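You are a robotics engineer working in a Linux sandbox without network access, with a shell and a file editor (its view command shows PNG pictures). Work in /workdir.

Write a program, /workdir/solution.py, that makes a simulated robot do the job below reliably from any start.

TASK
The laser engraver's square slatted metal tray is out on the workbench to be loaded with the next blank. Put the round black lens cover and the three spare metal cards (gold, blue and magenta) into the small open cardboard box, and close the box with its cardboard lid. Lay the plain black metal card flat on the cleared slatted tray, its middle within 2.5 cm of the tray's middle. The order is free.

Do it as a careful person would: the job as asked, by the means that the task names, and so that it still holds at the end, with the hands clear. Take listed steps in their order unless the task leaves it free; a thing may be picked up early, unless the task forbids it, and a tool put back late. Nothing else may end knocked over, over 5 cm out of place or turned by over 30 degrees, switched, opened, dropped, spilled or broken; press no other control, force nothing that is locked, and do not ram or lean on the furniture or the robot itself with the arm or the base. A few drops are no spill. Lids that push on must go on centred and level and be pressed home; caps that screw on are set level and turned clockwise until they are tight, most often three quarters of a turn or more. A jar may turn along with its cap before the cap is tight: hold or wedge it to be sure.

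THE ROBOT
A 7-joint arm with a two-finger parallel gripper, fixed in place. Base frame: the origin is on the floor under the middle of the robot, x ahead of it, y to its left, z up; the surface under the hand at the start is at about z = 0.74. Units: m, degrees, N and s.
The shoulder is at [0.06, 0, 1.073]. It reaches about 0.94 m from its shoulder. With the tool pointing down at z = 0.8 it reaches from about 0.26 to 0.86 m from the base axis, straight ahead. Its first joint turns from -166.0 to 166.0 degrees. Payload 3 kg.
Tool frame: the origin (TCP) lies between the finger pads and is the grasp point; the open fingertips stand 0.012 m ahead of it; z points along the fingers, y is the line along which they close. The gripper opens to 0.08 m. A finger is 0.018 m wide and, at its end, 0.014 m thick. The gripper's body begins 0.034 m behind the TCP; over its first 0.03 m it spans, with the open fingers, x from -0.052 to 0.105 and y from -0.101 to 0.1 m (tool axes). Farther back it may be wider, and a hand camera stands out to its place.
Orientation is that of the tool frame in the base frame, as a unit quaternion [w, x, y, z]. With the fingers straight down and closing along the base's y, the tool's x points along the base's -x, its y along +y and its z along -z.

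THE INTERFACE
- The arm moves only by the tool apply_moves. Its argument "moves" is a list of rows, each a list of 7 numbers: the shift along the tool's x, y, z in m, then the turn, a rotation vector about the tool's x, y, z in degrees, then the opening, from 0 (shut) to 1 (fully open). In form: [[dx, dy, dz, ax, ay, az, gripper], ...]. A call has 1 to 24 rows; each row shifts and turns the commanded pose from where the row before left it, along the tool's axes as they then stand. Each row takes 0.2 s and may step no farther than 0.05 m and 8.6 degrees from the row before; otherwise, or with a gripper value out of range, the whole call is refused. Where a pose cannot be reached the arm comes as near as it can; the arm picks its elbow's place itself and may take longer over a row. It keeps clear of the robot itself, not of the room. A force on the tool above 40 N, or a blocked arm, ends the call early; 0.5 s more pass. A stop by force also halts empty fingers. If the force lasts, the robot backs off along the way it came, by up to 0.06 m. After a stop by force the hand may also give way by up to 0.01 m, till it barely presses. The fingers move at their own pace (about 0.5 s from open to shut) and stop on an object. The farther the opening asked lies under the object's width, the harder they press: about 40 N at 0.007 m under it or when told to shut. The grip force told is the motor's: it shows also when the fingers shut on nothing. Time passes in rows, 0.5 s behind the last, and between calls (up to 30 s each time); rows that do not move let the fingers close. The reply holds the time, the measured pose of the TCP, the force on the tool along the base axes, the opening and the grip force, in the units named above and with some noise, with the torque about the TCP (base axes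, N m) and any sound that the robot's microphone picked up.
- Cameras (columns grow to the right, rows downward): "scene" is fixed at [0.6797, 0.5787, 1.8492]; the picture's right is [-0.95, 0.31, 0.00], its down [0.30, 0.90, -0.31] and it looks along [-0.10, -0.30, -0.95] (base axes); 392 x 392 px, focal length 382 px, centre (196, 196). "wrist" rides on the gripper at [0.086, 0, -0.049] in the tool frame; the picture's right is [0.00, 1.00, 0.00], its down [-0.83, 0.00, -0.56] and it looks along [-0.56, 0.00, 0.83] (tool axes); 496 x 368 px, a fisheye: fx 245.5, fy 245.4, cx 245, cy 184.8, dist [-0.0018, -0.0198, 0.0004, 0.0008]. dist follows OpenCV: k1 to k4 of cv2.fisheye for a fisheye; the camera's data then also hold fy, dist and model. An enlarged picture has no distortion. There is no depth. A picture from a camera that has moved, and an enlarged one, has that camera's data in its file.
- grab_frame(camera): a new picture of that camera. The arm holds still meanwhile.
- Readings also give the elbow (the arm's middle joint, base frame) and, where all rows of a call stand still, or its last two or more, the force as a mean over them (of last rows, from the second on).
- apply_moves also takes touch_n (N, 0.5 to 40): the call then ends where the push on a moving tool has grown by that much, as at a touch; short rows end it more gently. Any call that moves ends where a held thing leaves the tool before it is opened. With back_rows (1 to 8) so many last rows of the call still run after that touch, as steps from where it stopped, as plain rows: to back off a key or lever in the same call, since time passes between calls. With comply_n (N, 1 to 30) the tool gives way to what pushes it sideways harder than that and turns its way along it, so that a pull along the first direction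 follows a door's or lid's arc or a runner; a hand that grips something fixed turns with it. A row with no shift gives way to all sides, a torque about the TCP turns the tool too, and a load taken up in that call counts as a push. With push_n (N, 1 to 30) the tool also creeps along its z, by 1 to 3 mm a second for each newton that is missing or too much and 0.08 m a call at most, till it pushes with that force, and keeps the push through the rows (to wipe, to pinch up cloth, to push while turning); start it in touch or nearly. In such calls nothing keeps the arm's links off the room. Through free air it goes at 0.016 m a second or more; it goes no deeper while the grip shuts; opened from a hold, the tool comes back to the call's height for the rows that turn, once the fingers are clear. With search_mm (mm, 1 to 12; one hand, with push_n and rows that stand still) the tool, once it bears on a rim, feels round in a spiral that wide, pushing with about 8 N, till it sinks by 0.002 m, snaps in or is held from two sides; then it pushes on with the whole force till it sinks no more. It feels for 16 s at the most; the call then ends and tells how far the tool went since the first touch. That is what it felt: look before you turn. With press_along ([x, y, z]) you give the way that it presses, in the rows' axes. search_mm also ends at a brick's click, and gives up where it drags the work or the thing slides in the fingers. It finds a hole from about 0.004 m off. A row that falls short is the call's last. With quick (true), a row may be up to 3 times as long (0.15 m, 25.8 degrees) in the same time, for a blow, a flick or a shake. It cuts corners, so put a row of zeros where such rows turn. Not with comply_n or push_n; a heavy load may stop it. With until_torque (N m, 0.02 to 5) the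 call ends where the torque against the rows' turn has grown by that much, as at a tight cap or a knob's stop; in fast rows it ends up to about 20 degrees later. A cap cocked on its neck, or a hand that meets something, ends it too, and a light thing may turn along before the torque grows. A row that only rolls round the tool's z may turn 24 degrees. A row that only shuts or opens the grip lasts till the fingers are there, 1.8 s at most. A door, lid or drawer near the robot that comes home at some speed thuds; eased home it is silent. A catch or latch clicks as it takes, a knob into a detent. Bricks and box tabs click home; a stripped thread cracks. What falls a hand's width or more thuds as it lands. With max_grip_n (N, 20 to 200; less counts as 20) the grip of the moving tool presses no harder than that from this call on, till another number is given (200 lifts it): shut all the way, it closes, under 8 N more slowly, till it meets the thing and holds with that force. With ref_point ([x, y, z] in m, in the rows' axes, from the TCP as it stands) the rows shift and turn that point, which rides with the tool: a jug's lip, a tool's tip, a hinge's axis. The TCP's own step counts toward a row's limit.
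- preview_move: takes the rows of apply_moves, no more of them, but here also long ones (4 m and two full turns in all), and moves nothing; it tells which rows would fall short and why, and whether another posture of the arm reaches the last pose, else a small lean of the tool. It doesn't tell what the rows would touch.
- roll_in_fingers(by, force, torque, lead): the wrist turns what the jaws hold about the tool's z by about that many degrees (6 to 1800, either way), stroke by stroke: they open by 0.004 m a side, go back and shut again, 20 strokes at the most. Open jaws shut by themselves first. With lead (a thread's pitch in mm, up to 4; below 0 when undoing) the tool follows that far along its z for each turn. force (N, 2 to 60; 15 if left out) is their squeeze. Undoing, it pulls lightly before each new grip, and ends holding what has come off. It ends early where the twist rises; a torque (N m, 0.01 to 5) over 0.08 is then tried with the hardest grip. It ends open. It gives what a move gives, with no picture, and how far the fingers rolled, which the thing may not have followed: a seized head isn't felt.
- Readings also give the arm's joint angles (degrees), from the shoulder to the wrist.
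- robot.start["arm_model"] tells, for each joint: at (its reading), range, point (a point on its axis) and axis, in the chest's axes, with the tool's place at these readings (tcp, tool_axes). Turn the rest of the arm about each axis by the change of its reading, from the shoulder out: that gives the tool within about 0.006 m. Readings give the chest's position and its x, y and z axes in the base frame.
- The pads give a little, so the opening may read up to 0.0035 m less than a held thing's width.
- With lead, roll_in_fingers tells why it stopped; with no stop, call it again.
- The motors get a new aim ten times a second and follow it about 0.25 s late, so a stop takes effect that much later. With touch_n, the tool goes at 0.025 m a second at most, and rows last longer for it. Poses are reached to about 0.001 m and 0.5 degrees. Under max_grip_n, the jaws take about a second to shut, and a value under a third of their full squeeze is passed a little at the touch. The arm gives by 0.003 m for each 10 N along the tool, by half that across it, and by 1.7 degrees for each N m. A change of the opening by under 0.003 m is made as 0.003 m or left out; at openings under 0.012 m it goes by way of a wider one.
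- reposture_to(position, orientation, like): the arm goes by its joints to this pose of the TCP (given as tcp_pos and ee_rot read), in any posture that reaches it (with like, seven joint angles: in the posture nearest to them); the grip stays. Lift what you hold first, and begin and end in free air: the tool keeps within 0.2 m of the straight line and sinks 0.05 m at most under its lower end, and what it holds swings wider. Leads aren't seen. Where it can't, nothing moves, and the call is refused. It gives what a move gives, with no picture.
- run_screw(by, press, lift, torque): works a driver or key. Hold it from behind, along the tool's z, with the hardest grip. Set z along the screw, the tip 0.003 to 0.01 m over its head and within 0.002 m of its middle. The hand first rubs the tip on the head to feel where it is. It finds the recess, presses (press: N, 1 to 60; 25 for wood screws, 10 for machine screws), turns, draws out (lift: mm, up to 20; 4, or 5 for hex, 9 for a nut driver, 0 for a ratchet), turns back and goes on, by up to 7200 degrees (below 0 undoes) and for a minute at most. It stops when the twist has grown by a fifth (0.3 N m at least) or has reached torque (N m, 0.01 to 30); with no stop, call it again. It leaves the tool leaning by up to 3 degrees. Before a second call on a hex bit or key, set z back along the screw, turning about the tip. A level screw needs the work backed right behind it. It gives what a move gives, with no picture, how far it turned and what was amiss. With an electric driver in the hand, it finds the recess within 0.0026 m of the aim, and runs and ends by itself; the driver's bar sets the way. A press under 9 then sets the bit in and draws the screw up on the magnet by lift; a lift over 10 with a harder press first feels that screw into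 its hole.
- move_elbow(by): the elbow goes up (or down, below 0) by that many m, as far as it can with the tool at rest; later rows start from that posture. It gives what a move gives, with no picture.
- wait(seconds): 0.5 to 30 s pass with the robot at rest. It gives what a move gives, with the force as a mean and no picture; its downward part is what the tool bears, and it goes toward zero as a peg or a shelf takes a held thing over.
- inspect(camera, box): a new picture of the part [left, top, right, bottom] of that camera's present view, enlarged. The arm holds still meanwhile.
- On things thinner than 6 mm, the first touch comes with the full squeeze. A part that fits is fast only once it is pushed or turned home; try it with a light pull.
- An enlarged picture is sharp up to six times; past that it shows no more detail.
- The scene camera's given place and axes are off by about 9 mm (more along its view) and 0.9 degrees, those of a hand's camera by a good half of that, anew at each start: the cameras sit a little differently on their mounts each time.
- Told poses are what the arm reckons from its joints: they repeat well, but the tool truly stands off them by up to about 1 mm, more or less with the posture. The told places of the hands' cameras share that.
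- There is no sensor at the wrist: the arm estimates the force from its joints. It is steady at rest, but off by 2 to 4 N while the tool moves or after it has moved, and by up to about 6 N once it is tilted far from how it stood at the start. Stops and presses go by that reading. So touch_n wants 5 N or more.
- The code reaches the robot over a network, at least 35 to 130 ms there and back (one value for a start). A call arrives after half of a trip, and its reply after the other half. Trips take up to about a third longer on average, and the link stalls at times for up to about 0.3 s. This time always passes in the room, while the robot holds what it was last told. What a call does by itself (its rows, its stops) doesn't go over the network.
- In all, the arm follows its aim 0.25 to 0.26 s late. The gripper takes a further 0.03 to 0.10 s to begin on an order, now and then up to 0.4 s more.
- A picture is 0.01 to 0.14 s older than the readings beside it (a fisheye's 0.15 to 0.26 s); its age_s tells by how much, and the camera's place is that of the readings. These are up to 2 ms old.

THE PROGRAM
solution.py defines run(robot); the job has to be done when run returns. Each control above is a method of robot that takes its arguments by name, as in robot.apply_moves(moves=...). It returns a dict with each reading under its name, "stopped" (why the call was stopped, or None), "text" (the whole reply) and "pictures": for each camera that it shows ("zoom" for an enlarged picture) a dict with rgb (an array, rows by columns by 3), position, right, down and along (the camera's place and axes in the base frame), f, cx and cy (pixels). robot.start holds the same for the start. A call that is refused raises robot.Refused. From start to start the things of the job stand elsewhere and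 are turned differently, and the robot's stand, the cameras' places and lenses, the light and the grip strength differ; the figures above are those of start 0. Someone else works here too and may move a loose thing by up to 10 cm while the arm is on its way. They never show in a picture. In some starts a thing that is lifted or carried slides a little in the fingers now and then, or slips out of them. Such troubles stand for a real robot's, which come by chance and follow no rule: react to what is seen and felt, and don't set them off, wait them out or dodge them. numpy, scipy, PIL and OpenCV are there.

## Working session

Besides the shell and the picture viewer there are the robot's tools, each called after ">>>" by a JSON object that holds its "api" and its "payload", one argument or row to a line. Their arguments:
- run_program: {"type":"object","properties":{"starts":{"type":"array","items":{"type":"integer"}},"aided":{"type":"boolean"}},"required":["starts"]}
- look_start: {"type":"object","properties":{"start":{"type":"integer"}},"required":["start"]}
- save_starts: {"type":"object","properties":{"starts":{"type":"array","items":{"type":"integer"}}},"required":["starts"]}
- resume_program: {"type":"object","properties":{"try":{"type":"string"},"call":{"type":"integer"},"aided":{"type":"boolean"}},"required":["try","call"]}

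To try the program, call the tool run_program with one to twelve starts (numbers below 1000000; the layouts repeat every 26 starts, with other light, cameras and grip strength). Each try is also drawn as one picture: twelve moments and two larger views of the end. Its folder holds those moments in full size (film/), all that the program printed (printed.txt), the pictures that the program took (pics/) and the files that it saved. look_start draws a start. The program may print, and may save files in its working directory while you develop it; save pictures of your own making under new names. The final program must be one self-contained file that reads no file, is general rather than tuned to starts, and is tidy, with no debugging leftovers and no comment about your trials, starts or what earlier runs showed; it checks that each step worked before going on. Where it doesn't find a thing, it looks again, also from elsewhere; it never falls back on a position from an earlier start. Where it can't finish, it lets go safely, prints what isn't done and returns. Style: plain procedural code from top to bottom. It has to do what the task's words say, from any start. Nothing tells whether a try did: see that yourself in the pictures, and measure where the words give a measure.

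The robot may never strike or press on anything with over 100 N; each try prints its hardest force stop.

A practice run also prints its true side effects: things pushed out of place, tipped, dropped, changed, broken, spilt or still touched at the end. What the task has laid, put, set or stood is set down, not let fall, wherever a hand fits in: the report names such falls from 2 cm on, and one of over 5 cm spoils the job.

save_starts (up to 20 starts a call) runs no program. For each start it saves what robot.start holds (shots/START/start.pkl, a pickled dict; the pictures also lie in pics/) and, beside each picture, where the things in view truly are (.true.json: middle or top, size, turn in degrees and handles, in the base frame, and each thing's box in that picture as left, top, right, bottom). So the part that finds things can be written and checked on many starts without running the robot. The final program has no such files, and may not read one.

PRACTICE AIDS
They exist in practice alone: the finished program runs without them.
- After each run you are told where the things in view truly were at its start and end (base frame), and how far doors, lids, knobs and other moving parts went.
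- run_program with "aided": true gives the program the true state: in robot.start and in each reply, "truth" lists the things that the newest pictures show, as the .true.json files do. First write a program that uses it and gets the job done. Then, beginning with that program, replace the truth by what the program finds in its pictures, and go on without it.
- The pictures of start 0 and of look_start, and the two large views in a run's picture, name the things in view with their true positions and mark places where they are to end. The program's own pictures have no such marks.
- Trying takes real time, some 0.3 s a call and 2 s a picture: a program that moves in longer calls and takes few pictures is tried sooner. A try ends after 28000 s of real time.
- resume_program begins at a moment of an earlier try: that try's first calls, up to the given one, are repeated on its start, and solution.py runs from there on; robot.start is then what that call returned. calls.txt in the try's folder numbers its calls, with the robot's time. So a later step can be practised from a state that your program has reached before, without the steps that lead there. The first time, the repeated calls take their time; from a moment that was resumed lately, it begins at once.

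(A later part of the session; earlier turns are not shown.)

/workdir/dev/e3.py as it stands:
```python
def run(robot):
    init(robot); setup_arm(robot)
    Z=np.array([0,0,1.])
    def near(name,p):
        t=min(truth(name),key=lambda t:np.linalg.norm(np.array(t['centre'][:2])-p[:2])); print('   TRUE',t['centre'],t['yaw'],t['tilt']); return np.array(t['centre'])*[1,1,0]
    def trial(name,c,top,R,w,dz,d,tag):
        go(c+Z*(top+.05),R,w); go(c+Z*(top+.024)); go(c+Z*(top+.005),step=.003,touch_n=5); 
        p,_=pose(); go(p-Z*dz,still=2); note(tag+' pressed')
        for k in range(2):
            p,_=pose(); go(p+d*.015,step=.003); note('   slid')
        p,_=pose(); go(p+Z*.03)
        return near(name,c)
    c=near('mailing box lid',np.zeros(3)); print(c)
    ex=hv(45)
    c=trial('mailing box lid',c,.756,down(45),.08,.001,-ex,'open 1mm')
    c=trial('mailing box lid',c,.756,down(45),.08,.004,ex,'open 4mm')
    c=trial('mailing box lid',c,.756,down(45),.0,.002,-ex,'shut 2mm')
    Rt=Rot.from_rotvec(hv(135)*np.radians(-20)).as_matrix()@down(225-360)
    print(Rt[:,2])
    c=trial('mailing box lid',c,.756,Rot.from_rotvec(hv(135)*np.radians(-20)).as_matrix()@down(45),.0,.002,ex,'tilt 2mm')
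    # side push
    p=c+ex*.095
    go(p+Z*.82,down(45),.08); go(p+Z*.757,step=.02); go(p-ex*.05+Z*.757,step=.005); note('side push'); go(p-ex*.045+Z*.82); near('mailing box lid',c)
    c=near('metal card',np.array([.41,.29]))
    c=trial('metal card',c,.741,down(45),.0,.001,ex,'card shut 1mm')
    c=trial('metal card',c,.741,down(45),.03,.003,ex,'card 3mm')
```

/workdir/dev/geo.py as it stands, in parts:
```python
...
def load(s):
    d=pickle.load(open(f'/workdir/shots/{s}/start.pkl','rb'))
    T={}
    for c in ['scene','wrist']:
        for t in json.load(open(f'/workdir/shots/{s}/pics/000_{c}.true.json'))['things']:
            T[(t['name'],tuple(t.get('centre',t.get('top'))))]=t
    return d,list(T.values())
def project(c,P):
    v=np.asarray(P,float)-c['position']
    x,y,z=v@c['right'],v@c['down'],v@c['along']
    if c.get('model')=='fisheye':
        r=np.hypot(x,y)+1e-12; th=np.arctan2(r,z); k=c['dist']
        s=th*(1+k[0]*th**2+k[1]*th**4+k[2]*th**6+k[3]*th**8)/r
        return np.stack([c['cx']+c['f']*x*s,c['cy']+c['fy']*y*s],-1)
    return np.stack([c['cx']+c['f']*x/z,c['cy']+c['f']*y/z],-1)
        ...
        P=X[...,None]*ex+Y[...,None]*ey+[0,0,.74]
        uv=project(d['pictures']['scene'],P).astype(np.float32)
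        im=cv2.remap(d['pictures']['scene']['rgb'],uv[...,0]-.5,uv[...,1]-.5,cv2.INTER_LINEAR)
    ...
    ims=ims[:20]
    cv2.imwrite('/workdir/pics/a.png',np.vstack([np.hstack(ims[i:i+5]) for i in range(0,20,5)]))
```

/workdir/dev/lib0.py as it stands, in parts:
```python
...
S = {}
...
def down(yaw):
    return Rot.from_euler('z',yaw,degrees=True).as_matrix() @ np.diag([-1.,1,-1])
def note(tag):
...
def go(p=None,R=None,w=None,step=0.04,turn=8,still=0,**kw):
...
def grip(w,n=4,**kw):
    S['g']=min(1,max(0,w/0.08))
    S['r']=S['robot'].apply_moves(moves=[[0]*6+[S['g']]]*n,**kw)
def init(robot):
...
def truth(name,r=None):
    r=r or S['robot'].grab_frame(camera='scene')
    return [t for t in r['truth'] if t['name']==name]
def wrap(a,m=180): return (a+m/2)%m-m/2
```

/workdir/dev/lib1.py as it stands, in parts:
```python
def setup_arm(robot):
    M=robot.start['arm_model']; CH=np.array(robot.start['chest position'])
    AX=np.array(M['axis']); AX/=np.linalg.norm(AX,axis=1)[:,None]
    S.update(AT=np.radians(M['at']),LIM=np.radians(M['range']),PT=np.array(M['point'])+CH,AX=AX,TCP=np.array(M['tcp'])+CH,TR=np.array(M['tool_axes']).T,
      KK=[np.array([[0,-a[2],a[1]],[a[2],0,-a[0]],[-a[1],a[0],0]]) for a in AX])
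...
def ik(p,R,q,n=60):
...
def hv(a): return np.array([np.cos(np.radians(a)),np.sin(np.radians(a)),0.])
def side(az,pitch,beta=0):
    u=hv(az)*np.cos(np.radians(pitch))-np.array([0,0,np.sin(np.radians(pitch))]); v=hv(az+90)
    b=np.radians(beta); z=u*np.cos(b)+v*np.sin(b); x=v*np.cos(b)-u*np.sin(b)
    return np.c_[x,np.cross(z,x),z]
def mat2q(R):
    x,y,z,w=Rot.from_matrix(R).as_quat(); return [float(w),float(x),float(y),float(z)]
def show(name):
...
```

```bash
cd /workdir/dev; cat > col.py <<'E'
from geo import *
import collections
def white(rgb):
    p=rgb[::3,::3].reshape(-1,3).astype(np.float32); lo=p.min(1)
    p=p[lo>0.7*p.max(1)]; lo=p.min(1); top=np.percentile(lo,92)
    return np.median(p[lo>0.85*top],0)
st=collections.defaultdict(list)
for s in range(26):
    d,T=load(s)
    for cn in ['scene','wrist']:
        c=d['pictures'][cn]; w=white(c['rgb']); im=c['rgb']/w; st[cn,'white'].append([*w])
        hsv=cv2.cvtColor(im.astype(np.float32),cv2.COLOR_RGB2HSV)
        for t in T:
            if 'size' not in t or 'centre' not in t: continue
            P=np.array(t['centre']); P[2]=t['foot_top_z'][0 if 'small' in t['name'] else 1]
            u,v=project(c,P).astype(int)
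            if not(5<u<im.shape[1]-5 and 5<v<(255 if cn=='wrist' else 385)): continue
            h,sa,va=np.median(hsv[v-1:v+2,u-1:u+2].reshape(-1,3),0); n=t['name']
            if n=='metal card': n='black' if (abs(t['yaw'])in(45,90,135) and (sa<.3 or va<.3)) else 'gold' if 25<h<80 else 'blue' if 180<h<260 else 'magenta' if h>290 else 'other'
            st[cn,n].append([h,sa,va])
for k in sorted(st):
    a=np.array(st[k]); print(k,len(a),*[np.percentile(a[:,i],[0,10,50,90,100]).round(2) for i in range(3)])
for s in range(26):
    d,T=load(s); c=d['pictures']['scene']; P=c['position']+c['along']*(.74-c['position'][2])/c['along'][2]
    az=lambda p:np.degrees(np.arctan2(p[1],p[0]-.06)); A=[az(t['centre']) for t in T if 'card' in t['name'] or 'box' in t['name']]
    print('%d:%.0f[%.0f,%.0f]r%.2f'%(s,az(P),min(A)-az(P),max(A)-az(P),np.hypot(P[0]-.06,P[1])),end=' ')
# frame rail height from two views of one run
R='/workdir/runs/008_start14/pics/'
def cam(n):
    c=json.load(open(R+n+'.json')); return {k:np.array(v) if isinstance(v,list) else v for k,v in c.items()}
cz=cam('034_zoom'); cw=cam('012_wrist'); im=cv2.imread(R+'012_wrist.png'); im=cv2.resize(im,None,fx=4,fy=4,interpolation=cv2.INTER_CUBIC)
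for px in [(78,154),(219,195)]:
    ray=cz['along']+cz['right']*(px[0]-cz['cx'])/cz['f']+cz['down']*(px[1]-cz['cy'])/cz['f']
    for h in range(0,121,20):
        P=cz['position']+ray*(.74+h/1000-cz['position'][2])/ray[2]; u=(project(cw,P)*4).astype(int); cv2.circle(im,tuple(u),3,(0,0,255),-1); cv2.putText(im,str(h),tuple(u+[5,0]),0,.4,(0,0,255))
cv2.imwrite('/workdir/pics/a.png',im[820:1250,200:1000])
E
python3 col.py
```

```text
('scene', 'black') 26 [  7.74  23.22  33.37  95.87 219.35] [0.01 0.16 0.74 0.81 0.92] [0.04 0.05 0.07 0.21 0.64]
('scene', 'black lens cover') 26 [  6.68  16.18 264.75 336.09 346.94] [0.02 0.04 0.07 0.13 0.14] [0.14 0.18 0.22 0.28 0.94]
('scene', 'blue') 26 [215.13 216.65 218.03 220.04 220.46] [0.69 0.71 0.8  0.87 0.92] [0.65 0.73 0.87 1.03 1.19]
('scene', 'engraved slate coaster') 1 [236.34 236.34 236.34 236.34 236.34] [0.06 0.06 0.06 0.06 0.06] [0.34 0.34 0.34 0.34 0.34]
('scene', 'gold') 26 [45.18 45.55 46.38 46.92 47.14] [0.82 0.87 0.92 0.96 0.96] [0.77 0.8  0.89 0.98 1.  ]
('scene', 'grey spacer') 11 [105.3  190.98 220.53 239.14 247.32] [0.01 0.02 0.05 0.09 0.14] [0.47 0.5  0.6  0.81 0.83]
('scene', 'magenta') 26 [320.87 321.59 322.25 324.05 326.75] [0.72 0.79 0.86 0.91 0.96] [0.64 0.74 0.8  0.91 0.99]
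('scene', 'mailing box lid') 26 [30.26 31.04 31.65 32.88 33.73] [0.49 0.5  0.53 0.56 0.58] [0.77 0.79 0.84 0.92 0.94]
('scene', 'slatted aluminium tray') 22 [  6.68  40.91 271.77 338.42 346.94] [0.03 0.04 0.07 0.13 0.14] [0.15 0.17 0.22 0.27 0.92]
('scene', 'small mailing box') 26 [30.5  30.74 31.82 32.89 33.67] [0.51 0.53 0.56 0.59 0.6 ] [0.73 0.74 0.78 0.81 0.85]
('scene', 'white') 26 [196.   202.5  222.25 245.5  255.  ] [190.  199.5 218.5 238.  254. ] [178. 190. 209. 233. 254.]
('wrist', 'black') 20 [  0.    20.81  29.82 247.88 319.37] [0.   0.06 0.28 0.52 0.77] [0.   0.06 0.19 0.37 1.08]
('wrist', 'black lens cover') 23 [ 12.47 228.16 262.58 336.67 358.65] [0.02 0.03 0.05 0.08 0.1 ] [0.23 0.25 0.3  0.44 0.59]
('wrist', 'blue') 18 [216.27 216.89 218.18 219.82 220.37] [0.67 0.71 0.81 0.87 0.88] [0.75 0.8  0.86 0.94 0.97]
('wrist', 'engraved slate coaster') 1 [40.82 40.82 40.82 40.82 40.82] [0.05 0.05 0.05 0.05 0.05] [0.62 0.62 0.62 0.62 0.62]
('wrist', 'gold') 16 [39.76 42.42 44.7  46.26 52.5 ] [0.44 0.47 0.72 0.84 0.86] [0.92 0.93 0.99 1.01 1.07]
('wrist', 'grey spacer') 8 [230.43 232.63 258.83 333.   340.  ] [0.05 0.06 0.08 0.08 0.08] [0.29 0.33 0.63 0.84 0.84]
('wrist', 'magenta') 18 [321.35 321.63 322.91 326.78 327.71] [0.66 0.67 0.86 0.91 0.92] [0.76 0.77 0.85 0.98 1.  ]
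('wrist', 'mailing box lid') 13 [30.53 30.77 31.67 32.69 33.33] [0.48 0.49 0.51 0.54 0.54] [0.8  0.83 0.89 0.95 1.  ]
('wrist', 'other') 3 [ 0.    0.    0.   19.77 24.71] [0.   0.06 0.3  0.45 0.49] [0.   0.   0.01 0.26 0.32]
('wrist', 'slatted aluminium tray') 21 [ 22.94 238.04 283.82 348.   350.  ] [0.03 0.04 0.05 0.08 0.1 ] [0.23 0.25 0.3  0.38 0.6 ]
('wrist', 'small mailing box') 9 [30.87 31.38 31.65 33.01 33.52] [0.5  0.52 0.54 0.56 0.56] [0.76 0.77 0.79 0.84 0.84]
('wrist', 'white') 26 [189.  204.  237.5 255.  255. ] [183.  197.5 231.  254.5 255. ] [171. 191. 219. 253. 255.]
0:25[-45,36]r0.56 1:56[-39,29]r0.59 2:64[-38,30]r0.55 3:53[-32,40]r0.51 4:-1[-22,36]r0.55 5:8[-32,32]r0.51 6:47[-21,28]r0.53 7:-35[-38,34]r0.58 8:54[-34,34]r0.47 9:35[-31,52]r0.44 10:58[-43,37]r0.42 11:50[-26,38]r0.52 12:14[-40,38]r0.62 13:49[-25,29]r0.50 14:58[-35,33]r0.51 15:49[-26,37]r0.49 16:51[-21,33]r0.63 17:48[-30,42]r0.47 18:46[-24,43]r0.49 19:46[-28,36]r0.52 20:54[-22,22]r0.57 21:44[-38,39]r0.37 22:51[-28,30]r0.49 23:54[-31,34]r0.49 24:52[-28,35]r0.62 25:50[-29,30]r0.50 
```

View /workdir/pics/a.png

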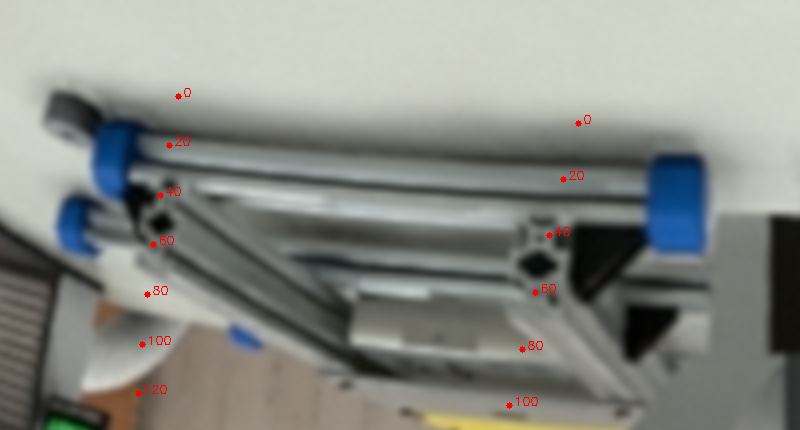

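```bash
cd /workdir; ls; ls dev runs; cat dev/lib0.py; cat dev/lib1.py; cat dev/e2.py
```

```text
dev
pics
runs
shots
solution.py
start0
dev:
col.py
e1.py
e2.py
e3.py
e4.py
geo.py
kin.py
lib0.py
lib1.py
mont.py

runs:
003_start0
004_start11
005_start11
006_start11
007_start11
008_start14
009_start11
010_start11
010_start37
010_start63
011_start11
011_start37
import numpy as np, cv2, pickle
from scipy.spatial.transform import Rotation as Rot
np.set_printoptions(precision=4, suppress=True, linewidth=160)
S = {}
def quat(r):
    w,x,y,z = r['ee_rot']; return Rot.from_quat([x,y,z,w]).as_matrix()
def pose():
    return np.array(S['r']['tcp_pos'],float), quat(S['r'])
def down(yaw):
    return Rot.from_euler('z',yaw,degrees=True).as_matrix() @ np.diag([-1.,1,-1])
def note(tag):
    r=S['r']; print(tag,'t',r['clock'],'p',r['tcp_pos'],'F',r['ft_force'],'w',r['width'],'gf',r['finger_force'],'STOP' if r['stopped'] else '', (r['stopped'] or '')[:60])
def rows_to(p0,R0,p1,R1,g,step=0.04,turn=8):
    rv=Rot.from_matrix(R0.T@R1).as_rotvec()
    n=max(1,int(np.ceil(max(np.linalg.norm(p1-p0)/step,np.degrees(np.linalg.norm(rv))/turn))))
    out=[]; R=R0
    for i in range(n):
        out.append([*map(float,R.T@(p1-p0)/n),*map(float,np.degrees(rv)/n),float(g)])
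        R=R@Rot.from_rotvec(rv/n).as_matrix()
    return out
def go(p=None,R=None,w=None,step=0.04,turn=8,still=0,**kw):
    p0,R0=S['aim']
    p=p0 if p is None else np.array(p,float); R=R0 if R is None else R
    if w is not None: S['g']=min(1,max(0,w/0.08))
    rows=rows_to(p0,R0,p,R,S['g'],step,turn)+[[0]*6+[S['g']]]*still
    for i in range(0,len(rows),24):
        S['r']=S['robot'].apply_moves(moves=rows[i:i+24],**kw)
        if S['r']['stopped']: break
    pm,Rm=pose()
    if S['r']['stopped']:
        d=p-p0
        if 'line' in S['r']['stopped']: S['aim']=(p0+d*((pm-p0)@d)/(d@d),R)
        else: S['aim']=(pm,Rm)
    else: S['aim']=(p,R)
    return S['r']
def grip(w,n=4,**kw):
    S['g']=min(1,max(0,w/0.08))
    S['r']=S['robot'].apply_moves(moves=[[0]*6+[S['g']]]*n,**kw)
def init(robot):
    S.update(robot=robot,r=robot.start,g=1.0); S['aim']=pose()
def truth(name,r=None):
    r=r or S['robot'].grab_frame(camera='scene')
    return [t for t in r['truth'] if t['name']==name]
def wrap(a,m=180): return (a+m/2)%m-m/2
def setup_arm(robot):
    M=robot.start['arm_model']; CH=np.array(robot.start['chest position'])
    AX=np.array(M['axis']); AX/=np.linalg.norm(AX,axis=1)[:,None]
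    S.update(AT=np.radians(M['at']),LIM=np.radians(M['range']),PT=np.array(M['point'])+CH,AX=AX,TCP=np.array(M['tcp'])+CH,TR=np.array(M['tool_axes']).T,
      KK=[np.array([[0,-a[2],a[1]],[a[2],0,-a[0]],[-a[1],a[0],0]]) for a in AX])
def fk(q):
    R=np.eye(3); t=np.zeros(3); pts=[]; ax=[]; PT=S['PT']; KK=S['KK']
    for i in range(7):
        pts.append(R@PT[i]+t); ax.append(R@S['AX'][i])
        a=q[i]-S['AT'][i]; Q=np.eye(3)+np.sin(a)*KK[i]+(1-np.cos(a))*KK[i]@KK[i]
        t=t+R@(PT[i]-Q@PT[i]); R=R@Q
    return R@S['TCP']+t, R@S['TR'], np.array(pts), np.array(ax)
def ik(p,R,q,n=60):
    q=np.array(q,float); LIM=S['LIM']
    for it in range(n):
        pp,RR,pts,ax=fk(q)
        e=np.r_[p-pp,0.3*Rot.from_matrix(R@RR.T).as_rotvec()]
        if np.abs(e).max()<1e-4: break
        J=np.vstack([np.cross(ax,pp-pts).T,0.3*ax.T])
        dq=J.T@np.linalg.solve(J@J.T+1e-4*np.eye(6),e)
        dq*=min(1,0.3/np.abs(dq).max())
        q=np.clip(q+dq,LIM[:,0],LIM[:,1])
    return q,np.abs(e).max()
def hv(a): return np.array([np.cos(np.radians(a)),np.sin(np.radians(a)),0.])
def side(az,pitch,beta=0):
    u=hv(az)*np.cos(np.radians(pitch))-np.array([0,0,np.sin(np.radians(pitch))]); v=hv(az+90)
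    b=np.radians(beta); z=u*np.cos(b)+v*np.sin(b); x=v*np.cos(b)-u*np.sin(b)
    return np.c_[x,np.cross(z,x),z]
def mat2q(R):
    x,y,z,w=Rot.from_matrix(R).as_quat(); return [float(w),float(x),float(y),float(z)]
def show(name):
    t=truth(name); print('   T',name[-3:],[(a['centre'],a['yaw'],a['tilt']) for a in t]); return t[0] if t else None
def run(robot):
    init(robot); setup_arm(robot)
    Z=np.array([0,0,1.])
    lid=truth('mailing box lid',robot.start)[0]; box=truth('small mailing box',robot.start)[0]; cov=truth('black lens cover',robot.start)[0]
    ta=cov['yaw']+90; ex,ey=hv(ta),hv(ta+90)
    front=np.dot(cov['centre'],ex)-0.13; right=np.dot(cov['centre'],ey)-0.53
    bc=np.array(box['centre']); rad=np.degrees(np.arctan2(bc[1],bc[0]-.06))
    al=(box['yaw']-rad+15)%90-15
    beta=np.clip(al,28,45)-al; baz=rad+al
    laz=ta+wrap(lid['yaw']-ta,90)
    off=-np.sign(beta)*.0635; IN=.006
    u,v=hv(laz),hv(laz+90)
    G=-0.0715*u+off*v
    l0=np.array(lid['centre'])*[1,1,0]
    lc=l0+ex*(front-0.034-G@ex-l0@ex)
    p=l0+u*.088
    go(p+Z*.84,down(laz),.08); go(p+Z*.757,step=.02); go(lc+u*.0805+Z*.757,step=.008); pass; go(lc+u*.088+Z*.757)
    go(lc+u*.088+Z*.8)
    go(lc+Z*0.9)
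    robot.grab_frame(camera='wrist')
    lid=show('mailing box lid')
    if np.linalg.norm((lid['centre']-lc)[:2])>.012: return
    laz=laz+wrap(lid['yaw']-laz,90); u,v=hv(laz),hv(laz+90)
    g=np.array(lid['centre'])-(0.0715-IN)*u+off*v
    R=side(laz,0,beta); pre=g-R[:,2]*0.04
    az=np.degrees(np.arctan2(pre[1],pre[0]-.06))
    q,e=ik(pre+Z*.18,R,np.radians([az-25,30,0,130,110,80,-90]))
    S['r']=robot.reposture_to(position=(pre+Z*.18).tolist(),orientation=mat2q(R),like=np.degrees(q).tolist()); pass; S['aim']=(pre+Z*.18,R)
    robot.grab_frame(camera='wrist')
    go(pre+Z*.11,R,0.045,step=.03); go(pre,R,step=.01,touch_n=10); pass
    if S['r']['stopped']: return
    robot.grab_frame(camera='wrist')
    go(g,R,step=.01,still=1); pass
    robot.grab_frame(camera='wrist')
    grip(0.02); grip(0.0); note('pinched')
    robot.grab_frame(camera='wrist')
    lid=show('mailing box lid')
    go(g+Z*.12,R,step=.02); note('lifted')
    robot.grab_frame(camera='wrist'); show('mailing box lid')
    TH=27
    def hold(th,fw=0,up=0):
        Rl=side(baz,th); uu=Rl[:,2]; n=np.cross(uu,hv(baz+90))
        piv=bc*[1,1,0]+Z*(0.775+up)+hv(baz)*(0.0675+fw)
        return piv-uu*(0.141)-n*0.006+off*hv(baz+90)
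    R2=side(baz,TH,beta)
    go(g+Z*.14,side(laz,TH,beta)); pass
    f=hv(baz); v=hv(baz+90); b0=bc*[1,1,0]
    uu=side(baz,TH)[:,2]; n=np.cross(uu,v)
    def hook(fw,up):
        return b0+Z*(.775+up)+f*(.0675+fw)-uu*(.1415-.0074-IN)-n*.0065+off*v
    go(hook(.005,.05),R2,step=.025,turn=4,still=2); note('over')
    r=robot.grab_frame(camera='wrist'); show('mailing box lid')
    go(hook(.005,.003),R2,step=.006)
    go(hook(.0,.0005),R2,step=.002,still=1); note('down')
    robot.grab_frame(camera='wrist'); show('mailing box lid'); show('small mailing box')
    S['r']=robot.apply_moves(moves=[[0]*6+[float(w/.08)] for w in np.arange(.0165,.05,.0033)]); show('mailing box lid')
    S['r']=robot.apply_moves(moves=[[0]*6+[float(w/.08)] for w in np.arange(.0528,.08,.0033)]); S['g']=.079/.08; note('open')
    show('mailing box lid'); robot.grab_frame(camera='wrist')
    go(S['aim'][0]-f*.035,step=.002); note('out')
    robot.grab_frame(camera='wrist'); show('mailing box lid'); show('small mailing box')
    go(S['aim'][0]-f*.02+Z*.06)
    go(b0-f*.06+Z*.88,down(baz),.06)
    robot.grab_frame(camera='wrist')
    go(b0-f*.035+Z*.815,w=0); go(b0-f*.035+Z*.785,step=.002,touch_n=5); note('touch')
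    go(S['aim'][0]-Z*.001,still=2); note('press')
    for k in range(3):
        go(S['aim'][0]-f*.007,step=.002); note('drag');  show('mailing box lid'); show('small mailing box')
    go(S['aim'][0]+Z*.02)
    go(b0+Z*.81); go(b0+Z*.78,step=.003,touch_n=8); note('press')
    go(b0+Z*.82)
    go(b0-f*.09+Z*.88); show('mailing box lid'); show('small mailing box'); robot.grab_frame(camera='wrist')
```

View /workdir/start0/pics/000_scene.png

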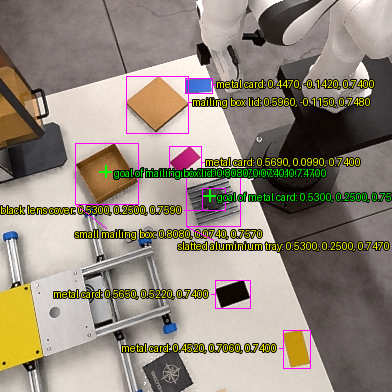

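```bash
cd /workdir; for d in runs/011_start11 runs/011_start37; do echo $d; cat $d/printed.txt | cut -c1-200; ls $d/pics | tr '\n' ' '; done; cat runs/011_start11/calls.txt | cut -c1-110 | head -70; python3 -c "
import json
for t in json.load(open('shots/11/pics/000_scene.true.json')): print(t)" | cut -c1-300
```

```text
runs/011_start11
   T lid [([0.485, 0.134, 0.748], 45.0, 0)]
pinched t 29.0 p [0.4833, 0.0431, 0.7482] F [-3.9, -1.9, -2.6] w 0.0151 gf 29.8  
   T lid [([0.485, 0.134, 0.748], 45.0, 0)]
lifted t 31.1 p [0.4831, 0.0428, 0.8678] F [-4.8, -0.6, -4.9] w 0.0151 gf 30.1  
   T lid [([0.485, 0.134, 0.867], 45.0, 0)]
over t 37.2 p [0.6555, 0.4255, 0.877] F [-1.3, -0.5, -3.1] w 0.0151 gf 29.6  
   T lid [([0.651, 0.512, 0.847], 45.0, 27)]
down t 41.3 p [0.6529, 0.4209, 0.8287] F [-2.3, -0.3, 0.0] w 0.0151 gf 30.1  
   T lid [([0.649, 0.507, 0.799], 45.0, 27)]
   T box [([0.641, 0.5, 0.757], -45.0, 0)]
   T lid [([0.649, 0.508, 0.79], 44.0, 19)]
open t 47.6 p [0.6527, 0.4217, 0.8291] F [-0.9, -0.9, 1.6] w 0.0789 gf 0.0  
   T lid [([0.648, 0.507, 0.784], 44.0, 13)]
out t 52.1 p [0.6281, 0.3966, 0.8285] F [-1.4, 1.0, 0.5] w 0.0786 gf 0.0  
   T lid [([0.626, 0.484, 0.783], 43.0, 13)]
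   T box [([0.618, 0.475, 0.757], -46.0, 0)]
touch t 61.0 p [0.6179, 0.4767, 0.7988] F [1.1, -0.4, 1.5] w 0.0 gf 21.8 STOP stopped in row 11: the force on the tool changed by as much 
press t 62.2 p [0.618, 0.4767, 0.7986] F [1.5, -0.2, 2.6] w 0.0 gf 21.8  
drag t 63.6 p [0.6128, 0.4714, 0.7986] F [1.2, 1.5, 4.6] w 0.0 gf 22.0  
   T lid [([0.623, 0.478, 0.776], 43.0, 6)]
   T box [([0.613, 0.469, 0.757], -47.0, 0)]
drag t 65.3 p [0.6082, 0.4668, 0.7985] F [1.5, 1.8, 3.1] w 0.0 gf 22.2  
   T lid [([0.618, 0.473, 0.776], 43.0, 6)]
   T box [([0.608, 0.464, 0.757], -47.0, 0)]
drag t 66.9 p [0.6037, 0.4622, 0.7986] F [0.8, 0.6, 3.5] w 0.0 gf 21.9  
   T lid [([0.614, 0.469, 0.776], 43.0, 6)]
   T box [([0.604, 0.46, 0.757], -47.0, 0)]
press t 71.6 p [0.6435, 0.5016, 0.7933] F [-0.5, -0.2, 1.2] w 0.0 gf 22.1 STOP stopped in row 9: the force on the tool changed by as much a
   T lid [([0.615, 0.47, 0.776], 43.0, 6)]
   T box [([0.605, 0.461, 0.757], -47.0, 0)]
000_scene.json 000_scene.png 000_wrist.json 000_wrist.png 009_wrist.json 009_wrist.png 010_scene.json 010_scene.png 012_wrist.json 012_wrist.png 016_wrist.json 016_wrist.png 018_wrist.json 018_wrist.png 022_wrist.json 022_wrist.png 023_scene.json 023_scene.png 025_wrist.json 025_wrist.png 026_scene.json 026_scene.png 030_wrist.json 030_wrist.png 031_scene.json 031_scene.png 034_wrist.json 034_wrist.png 035_scene.json 035_scene.png 036_scene.json 036_scene.png 038_scene.json 038_scene.png 040_scene.json 040_scene.png 041_wrist.json 041_wrist.png 043_wrist.json 043_wrist.png 044_scene.json 044_scene.png 045_scene.json 045_scene.png 048_wrist.json 048_wrist.png 055_scene.json 055_scene.png 056_scene.json 056_scene.png 058_scene.json 058_scene.png 059_scene.json 059_scene.png 061_scene.json 061_scene.png 062_scene.json 062_scene.png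 069_scene.json 069_scene.png 070_scene.json 070_scene.png 071_wrist.json 071_wrist.png runs/011_start37
   T lid [([0.492, 0.127, 0.748], 45.0, 0)]
pinched t 27.2 p [0.4903, 0.0355, 0.7483] F [-0.1, 2.2, -6.3] w 0.015 gf 41.1  
   T lid [([0.492, 0.127, 0.748], 45.0, 0)]
lifted t 29.1 p [0.49, 0.0362, 0.8683] F [0.5, 2.2, -6.6] w 0.015 gf 40.8  
   T lid [([0.492, 0.128, 0.868], 45.0, 0)]
over t 35.0 p [0.6545, 0.4249, 0.8772] F [-0.1, 2.1, -3.3] w 0.015 gf 41.1  
   T lid [([0.651, 0.512, 0.848], 45.0, 27)]
down t 38.6 p [0.6513, 0.4214, 0.8291] F [-0.1, 3.4, -4.3] w 0.015 gf 41.0  
   T lid [([0.648, 0.508, 0.8], 45.0, 27)]
   T box [([0.641, 0.501, 0.757], -45.0, 0)]
   T lid [([0.648, 0.509, 0.79], 45.0, 19)]
open t 44.3 p [0.6515, 0.4208, 0.829] F [-1.1, 2.1, -2.2] w 0.0791 gf 0.1  
   T lid [([0.648, 0.508, 0.784], 44.0, 13)]
out t 48.6 p [0.6263, 0.3963, 0.8288] F [-0.1, 2.6, -3.4] w 0.0791 gf 0.1  
   T lid [([0.634, 0.485, 0.783], 39.0, 12)]
   T box [([0.625, 0.477, 0.757], -51.0, 0)]
touch t 56.9 p [0.6161, 0.4764, 0.7992] F [-0.7, 2.6, 1.2] w 0.0 gf 30.9 STOP stopped in row 11: the force on the tool changed by as much 
press t 58.0 p [0.6161, 0.4764, 0.7991] F [-0.5, 2.7, 2.3] w 0.0 gf 31.3  
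drag t 59.4 p [0.6118, 0.4715, 0.7986] F [0.8, 4.0, 3.3] w 0.0 gf 31.4  
   T lid [([0.63, 0.481, 0.776], 39.0, 5)]
   T box [([0.621, 0.473, 0.757], -51.0, 0)]
drag t 60.9 p [0.6073, 0.4666, 0.7986] F [-0.6, 2.5, 3.4] w 0.0 gf 31.2  
   T lid [([0.626, 0.476, 0.776], 39.0, 5)]
   T box [([0.616, 0.468, 0.757], -51.0, 0)]
drag t 62.4 p [0.6024, 0.4619, 0.7991] F [0.0, 1.1, 2.6] w 0.0 gf 31.2  
   T lid [([0.62, 0.471, 0.776], 39.0, 5)]
   T box [([0.611, 0.463, 0.757], -51.0, 0)]
press t 66.9 p [0.6423, 0.5015, 0.7934] F [-2.8, 2.3, 3.1] w 0.0 gf 31.3 STOP stopped in row 10: the force on the tool changed by as much 
   T lid [([0.621, 0.472, 0.776], 39.0, 6)]
   T box [([0.612, 0.464, 0.757], -51.0, 0)]
000_scene.json 000_scene.png 000_wrist.json 000_wrist.png 009_wrist.json 009_wrist.png 010_scene.json 010_scene.png 012_wrist.json 012_wrist.png 016_wrist.json 016_wrist.png 018_wrist.json 018_wrist.png 022_wrist.json 022_wrist.png 023_scene.json 023_scene.png 025_wrist.json 025_wrist.png 026_scene.json 026_scene.png 030_wrist.json 030_wrist.png 031_scene.json 031_scene.png 034_wrist.json 034_wrist.png 035_scene.json 035_scene.png 036_scene.json 036_scene.png 038_scene.json 038_scene.png 040_scene.json 040_scene.png 041_wrist.json 041_wrist.png 043_wrist.json 043_wrist.png 044_scene.json 044_scene.png 045_scene.json 045_scene.png 048_wrist.json 048_wrist.png 055_scene.json 055_scene.png 056_scene.json 056_scene.png 058_scene.json 058_scene.png 059_scene.json 059_scene.png 061_scene.json 061_scene.png 062_scene.json 062_scene.png 069_scene.json 069_scene.png 070_scene.json 070_scene.png 071_wrist.json 071_wrist.png 1 4.1 s apply_moves
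2 6.5 s apply_moves
3 10.9 s apply_moves
4 11.7 s apply_moves
5 12.7 s apply_moves
6 14.2 s apply_moves
7 14.3 s grab_frame
8 14.4 s grab_frame
9 17.3 s reposture_to
10 17.4 s grab_frame
11 18.7 s apply_moves
12 23.7 s apply_moves
13 23.8 s grab_frame
14 25.6 s apply_moves
15 25.7 s grab_frame
16 27.4 s apply_moves
17 29.0 s apply_moves
18 29.1 s grab_frame
19 29.2 s grab_frame
20 31.1 s apply_moves
21 31.2 s grab_frame
22 31.3 s grab_frame
23 32.8 s apply_moves
24 37.2 s apply_moves
25 37.3 s grab_frame
26 37.5 s grab_frame
27 39.7 s apply_moves
28 41.3 s apply_moves
29 41.4 s grab_frame
30 41.5 s grab_frame
31 41.7 s grab_frame
32 45.1 s apply_moves
33 45.2 s grab_frame
34 47.6 s apply_moves
35 47.8 s grab_frame
36 47.9 s grab_frame
37 52.1 s apply_moves
38 52.2 s grab_frame
39 52.3 s grab_frame
40 52.5 s grab_frame
41 53.6 s apply_moves
42 56.8 s apply_moves
43 57.0 s grab_frame
44 58.1 s apply_moves
45 61.0 s apply_moves
46 62.2 s apply_moves
47 63.6 s apply_moves
48 63.7 s grab_frame
49 63.9 s grab_frame
50 65.3 s apply_moves
51 65.4 s grab_frame
52 65.5 s grab_frame
53 66.9 s apply_moves
54 67.0 s grab_frame
55 67.2 s grab_frame
56 68.0 s apply_moves
57 69.2 s apply_moves
58 71.6 s apply_moves
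59 72.4 s apply_moves
60 73.8 s apply_moves
61 73.9 s grab_frame
62 74.0 s grab_frame
63 74.2 s grab_frame
time_s
things
```

```bash
cd /workdir; cat > dev/e5.py <<'EOF'
def run(robot):
    init(robot); S['g']=0
    Z=np.array([0,0,1.]); f=hv(45)
    def rel(tag):
        r=robot.grab_frame(camera='scene')
        l=[t for t in r['truth'] if t['name']=='mailing box lid']; b=[t for t in r['truth'] if t['name']=='small mailing box']
        print(tag,[(a['centre'],a['yaw'],a['tilt']) for a in l+b])
    rel('start')
    S['r']=robot.apply_moves(moves=[[0]*6+[float(w/.08)] for w in np.arange(.0165,.067,.0033)]); S['g']=.066/.08; rel('open'); note('open')
    for k in range(6):
        go(S['aim'][0]-f*.006,step=.002); rel('back')
    go(S['aim'][0]-f*.02+Z*.06); rel('end')
EOF
cat dev/lib0.py dev/lib1.py dev/e5.py > solution.py
```

```text
(no output)
```

>>> {"api": "resume_program", "payload": {
  "try": "011_start11",
  "call": 28,
  "aided": true
}}

```text
start 11: the program ran to its end; ended at 56 s after 17 calls; force stops 0; side effects: none; picture: runs/012_start11/film.png
truly, at the start (base frame, m): black lens cover middle [0.269, 0.481, 0.759], turned -45.0 degrees; small mailing box middle [0.642, 0.502, 0.757], turned -45.0 degrees; metal card middle [0.076, 0.662, 0.74], turned -119.0 degrees; metal card middle [0.327, 0.334, 0.74], turned -70.0 degrees; metal card middle [0.41, 0.29, 0.74], turned -72.0 degrees; mailing box lid middle [0.584, 0.235, 0.748], turned 45.0 degrees; metal card middle [0.18, 0.719, 0.74], turned -45.0 degrees; slatted laser bed top [0.269, 0.481, 0.755], turned -44.0 degrees; slatted aluminium tray middle [0.269, 0.481, 0.747], turned -45.0 degrees
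truly, at the end (base frame, m): black lens cover middle [0.269, 0.481, 0.759], turned -45.0 degrees; small mailing box middle [0.641, 0.5, 0.757], turned -45.0 degrees; metal card middle [0.076, 0.662, 0.74], turned -119.0 degrees; metal card middle [0.327, 0.334, 0.74], turned -70.0 degrees; metal card middle [0.41, 0.29, 0.74], turned -72.0 degrees; mailing box lid middle [0.65, 0.508, 0.776], turned 45.0 degrees; metal card middle [0.18, 0.719, 0.74], turned -45.0 degrees; slatted laser bed top [0.269, 0.481, 0.755], turned -44.0 degrees; amber laser shield middle [0.811, 0.563, 1.06], slid to 0.165 (shut 0.0, open 0.165); laser engraver middle [0.833, 0.63, 0.92], turned -45.0 degrees; grey spacer middle [0.392, 0.651, 0.748], turned -45.0 degrees; grey spacer middle [0.433, 0.693, 0.748], turned -45.0 degrees; slatted aluminium tray middle [0.269, 0.481, 0.747], turned -45.0 degrees; laser stop button middle [0.841, 0.723, 1.012], slid to 0.0 (shut 0.0, open 0.005)
truly, parts that move: amber laser shield slides from 0 (shut) to 165 (open) mm: 165 at the start, 165 to 165 on the way, 165 at the end; laser stop button slides from 0 (shut) to 5 (open) mm: 0 at the start, 0 to 0 on the way, 0 at the end
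start [([0.649, 0.507, 0.799], 45.0, 27), ([0.641, 0.5, 0.757], -45.0, 0)]
open [([0.649, 0.508, 0.786], 44.0, 15), ([0.641, 0.5, 0.757], -45.0, 0)]
open t 45.9 p [0.6525, 0.4211, 0.8284] F [-2.6, -1.0, -1.9] w 0.0664 gf 0.1  
back [([0.648, 0.508, 0.785], 44.0, 14), ([0.641, 0.5, 0.757], -45.0, 0)]
back [([0.648, 0.508, 0.784], 43.0, 13), ([0.641, 0.5, 0.757], -45.0, 0)]
back [([0.65, 0.508, 0.776], 45.0, 6), ([0.641, 0.5, 0.757], -45.0, 0)]
back [([0.65, 0.508, 0.776], 45.0, 6), ([0.641, 0.5, 0.757], -45.0, 0)]
back [([0.65, 0.508, 0.776], 45.0, 6), ([0.641, 0.5, 0.757], -45.0, 0)]
back [([0.65, 0.508, 0.776], 45.0, 6), ([0.641, 0.5, 0.757], -45.0, 0)]
end [([0.65, 0.508, 0.776], 45.0, 6), ([0.641, 0.5, 0.757], -45.0, 0)]
```

```bash
cd /workdir; cat > dev/e6.py <<'EOF'
Z=np.array([0,0,1.])
def load_box(robot):
    T=robot.start['truth']
    box=[t for t in T if t['name']=='small mailing box'][0]
    cov=[t for t in T if t['name']=='black lens cover'][0]
    ta=cov['yaw']+90; ey=hv(ta+90)
    cards=sorted([t for t in T if t['name']=='metal card'],key=lambda t:np.dot(t['centre'],ey))
    bc=np.array(box['centre'])*[1,1,0]; rad=np.degrees(np.arctan2(bc[1],bc[0]-.06)); by=rad+wrap(box['yaw']-rad,90)
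    for t in [cov,cards[0],cards[1],cards[3]]:
        c=np.array(t['centre'])*[1,1,0]; r=np.degrees(np.arctan2(c[1],c[0]-.06))
        iscov=t is cov
        yaw=r if iscov else r+wrap(t['yaw']+90-r,180)
        z0=.755 if iscov else .74
        go(c+Z*(z0+.06),down(yaw),.08 if iscov else .07); go(c+Z*(z0+.018),step=.02); go(c+Z*(z0+.008),step=.003,touch_n=5)
        grip(.063 if iscov else .052); note('got')
        go(c+Z*.83,step=.02); go(bc+Z*.83,down(by),step=.03)
        go(bc+Z*.77,step=.02); go(bc+Z*.75,step=.003,touch_n=5); note('put')
        grip(.075 if iscov else .064); go(bc+Z*.85,step=.02)
def run(robot):
    init(robot); setup_arm(robot)
    load_box(robot)
    lid=truth('mailing box lid',robot.start)[0]; box=truth('small mailing box',robot.start)[0]; cov=truth('black lens cover',robot.start)[0]
    ta=cov['yaw']+90; ex,ey=hv(ta),hv(ta+90)
    front=np.dot(cov['centre'],ex)-0.13; right=np.dot(cov['centre'],ey)-0.53
    bc=np.array(box['centre']); rad=np.degrees(np.arctan2(bc[1],bc[0]-.06))
    al=(box['yaw']-rad+15)%90-15
    beta=np.clip(al,28,45)-al; baz=rad+al
    laz=ta+wrap(lid['yaw']-ta,90)
    off=-np.sign(beta)*.0635; IN=.006
    u,v=hv(laz),hv(laz+90)
    G=-0.0715*u+off*v
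    l0=np.array(lid['centre'])*[1,1,0]
    lc=l0+ex*(front-0.034-G@ex-l0@ex)
    p=l0+u*.088
    go(p+Z*.84,down(laz),.08); go(p+Z*.757,step=.02); go(lc+u*.0805+Z*.757,step=.008); pass; go(lc+u*.088+Z*.757)
    go(lc+u*.088+Z*.8)
    go(lc+Z*0.9)
    lid=show('mailing box lid')
    laz=laz+wrap(lid['yaw']-laz,90); u,v=hv(laz),hv(laz+90)
    g=np.array(lid['centre'])-(0.0715-IN)*u+off*v
    R=side(laz,0,beta); pre=g-R[:,2]*0.04
    az=np.degrees(np.arctan2(pre[1],pre[0]-.06))
    q,e=ik(pre+Z*.18,R,np.radians([az-25,30,0,130,110,80,-90]))
    S['r']=robot.reposture_to(position=(pre+Z*.18).tolist(),orientation=mat2q(R),like=np.degrees(q).tolist()); pass; S['aim']=(pre+Z*.18,R)
    go(pre+Z*.11,R,0.045,step=.03); go(pre,R,step=.01,touch_n=10); pass
    go(g,R,step=.01,still=1); pass
    grip(0.02); grip(0.0); note('pinched')
    go(g+Z*.12,R,step=.02); note('lifted')
    TH=27
    R2=side(baz,TH,beta)
    go(g+Z*.14,side(laz,TH,beta)); pass
    box=show('small mailing box'); bc=np.array(box['centre'])
    f=hv(baz); v=hv(baz+90); b0=bc*[1,1,0]
    uu=side(baz,TH)[:,2]; n=np.cross(uu,v)
    def hook(fw,up):
        return b0+Z*(.775+up)+f*(.0675+fw)-uu*(.1415-.0074-IN)-n*.0065+off*v
    go(hook(.005,.05),R2,step=.025,turn=4,still=2); note('over')
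    go(hook(.005,.003),R2,step=.006)
    go(hook(-.003,.0005),R2,step=.002,still=1); note('down')
    show('mailing box lid'); show('small mailing box')
    S['r']=robot.apply_moves(moves=[[0]*6+[float(w/.08)] for w in np.arange(.0165,.067,.0033)]); S['g']=.066/.08
    show('mailing box lid')
    go(S['aim'][0]-f*.035,step=.002); note('out')
    show('mailing box lid'); show('small mailing box')
    go(S['aim'][0]-f*.02+Z*.06)
    go(b0-f*.06+Z*.88,down(baz),.06)
    robot.grab_frame(camera='wrist')
EOF
cat dev/lib0.py dev/lib1.py dev/e6.py > solution.py
```

```text
(no output)
```

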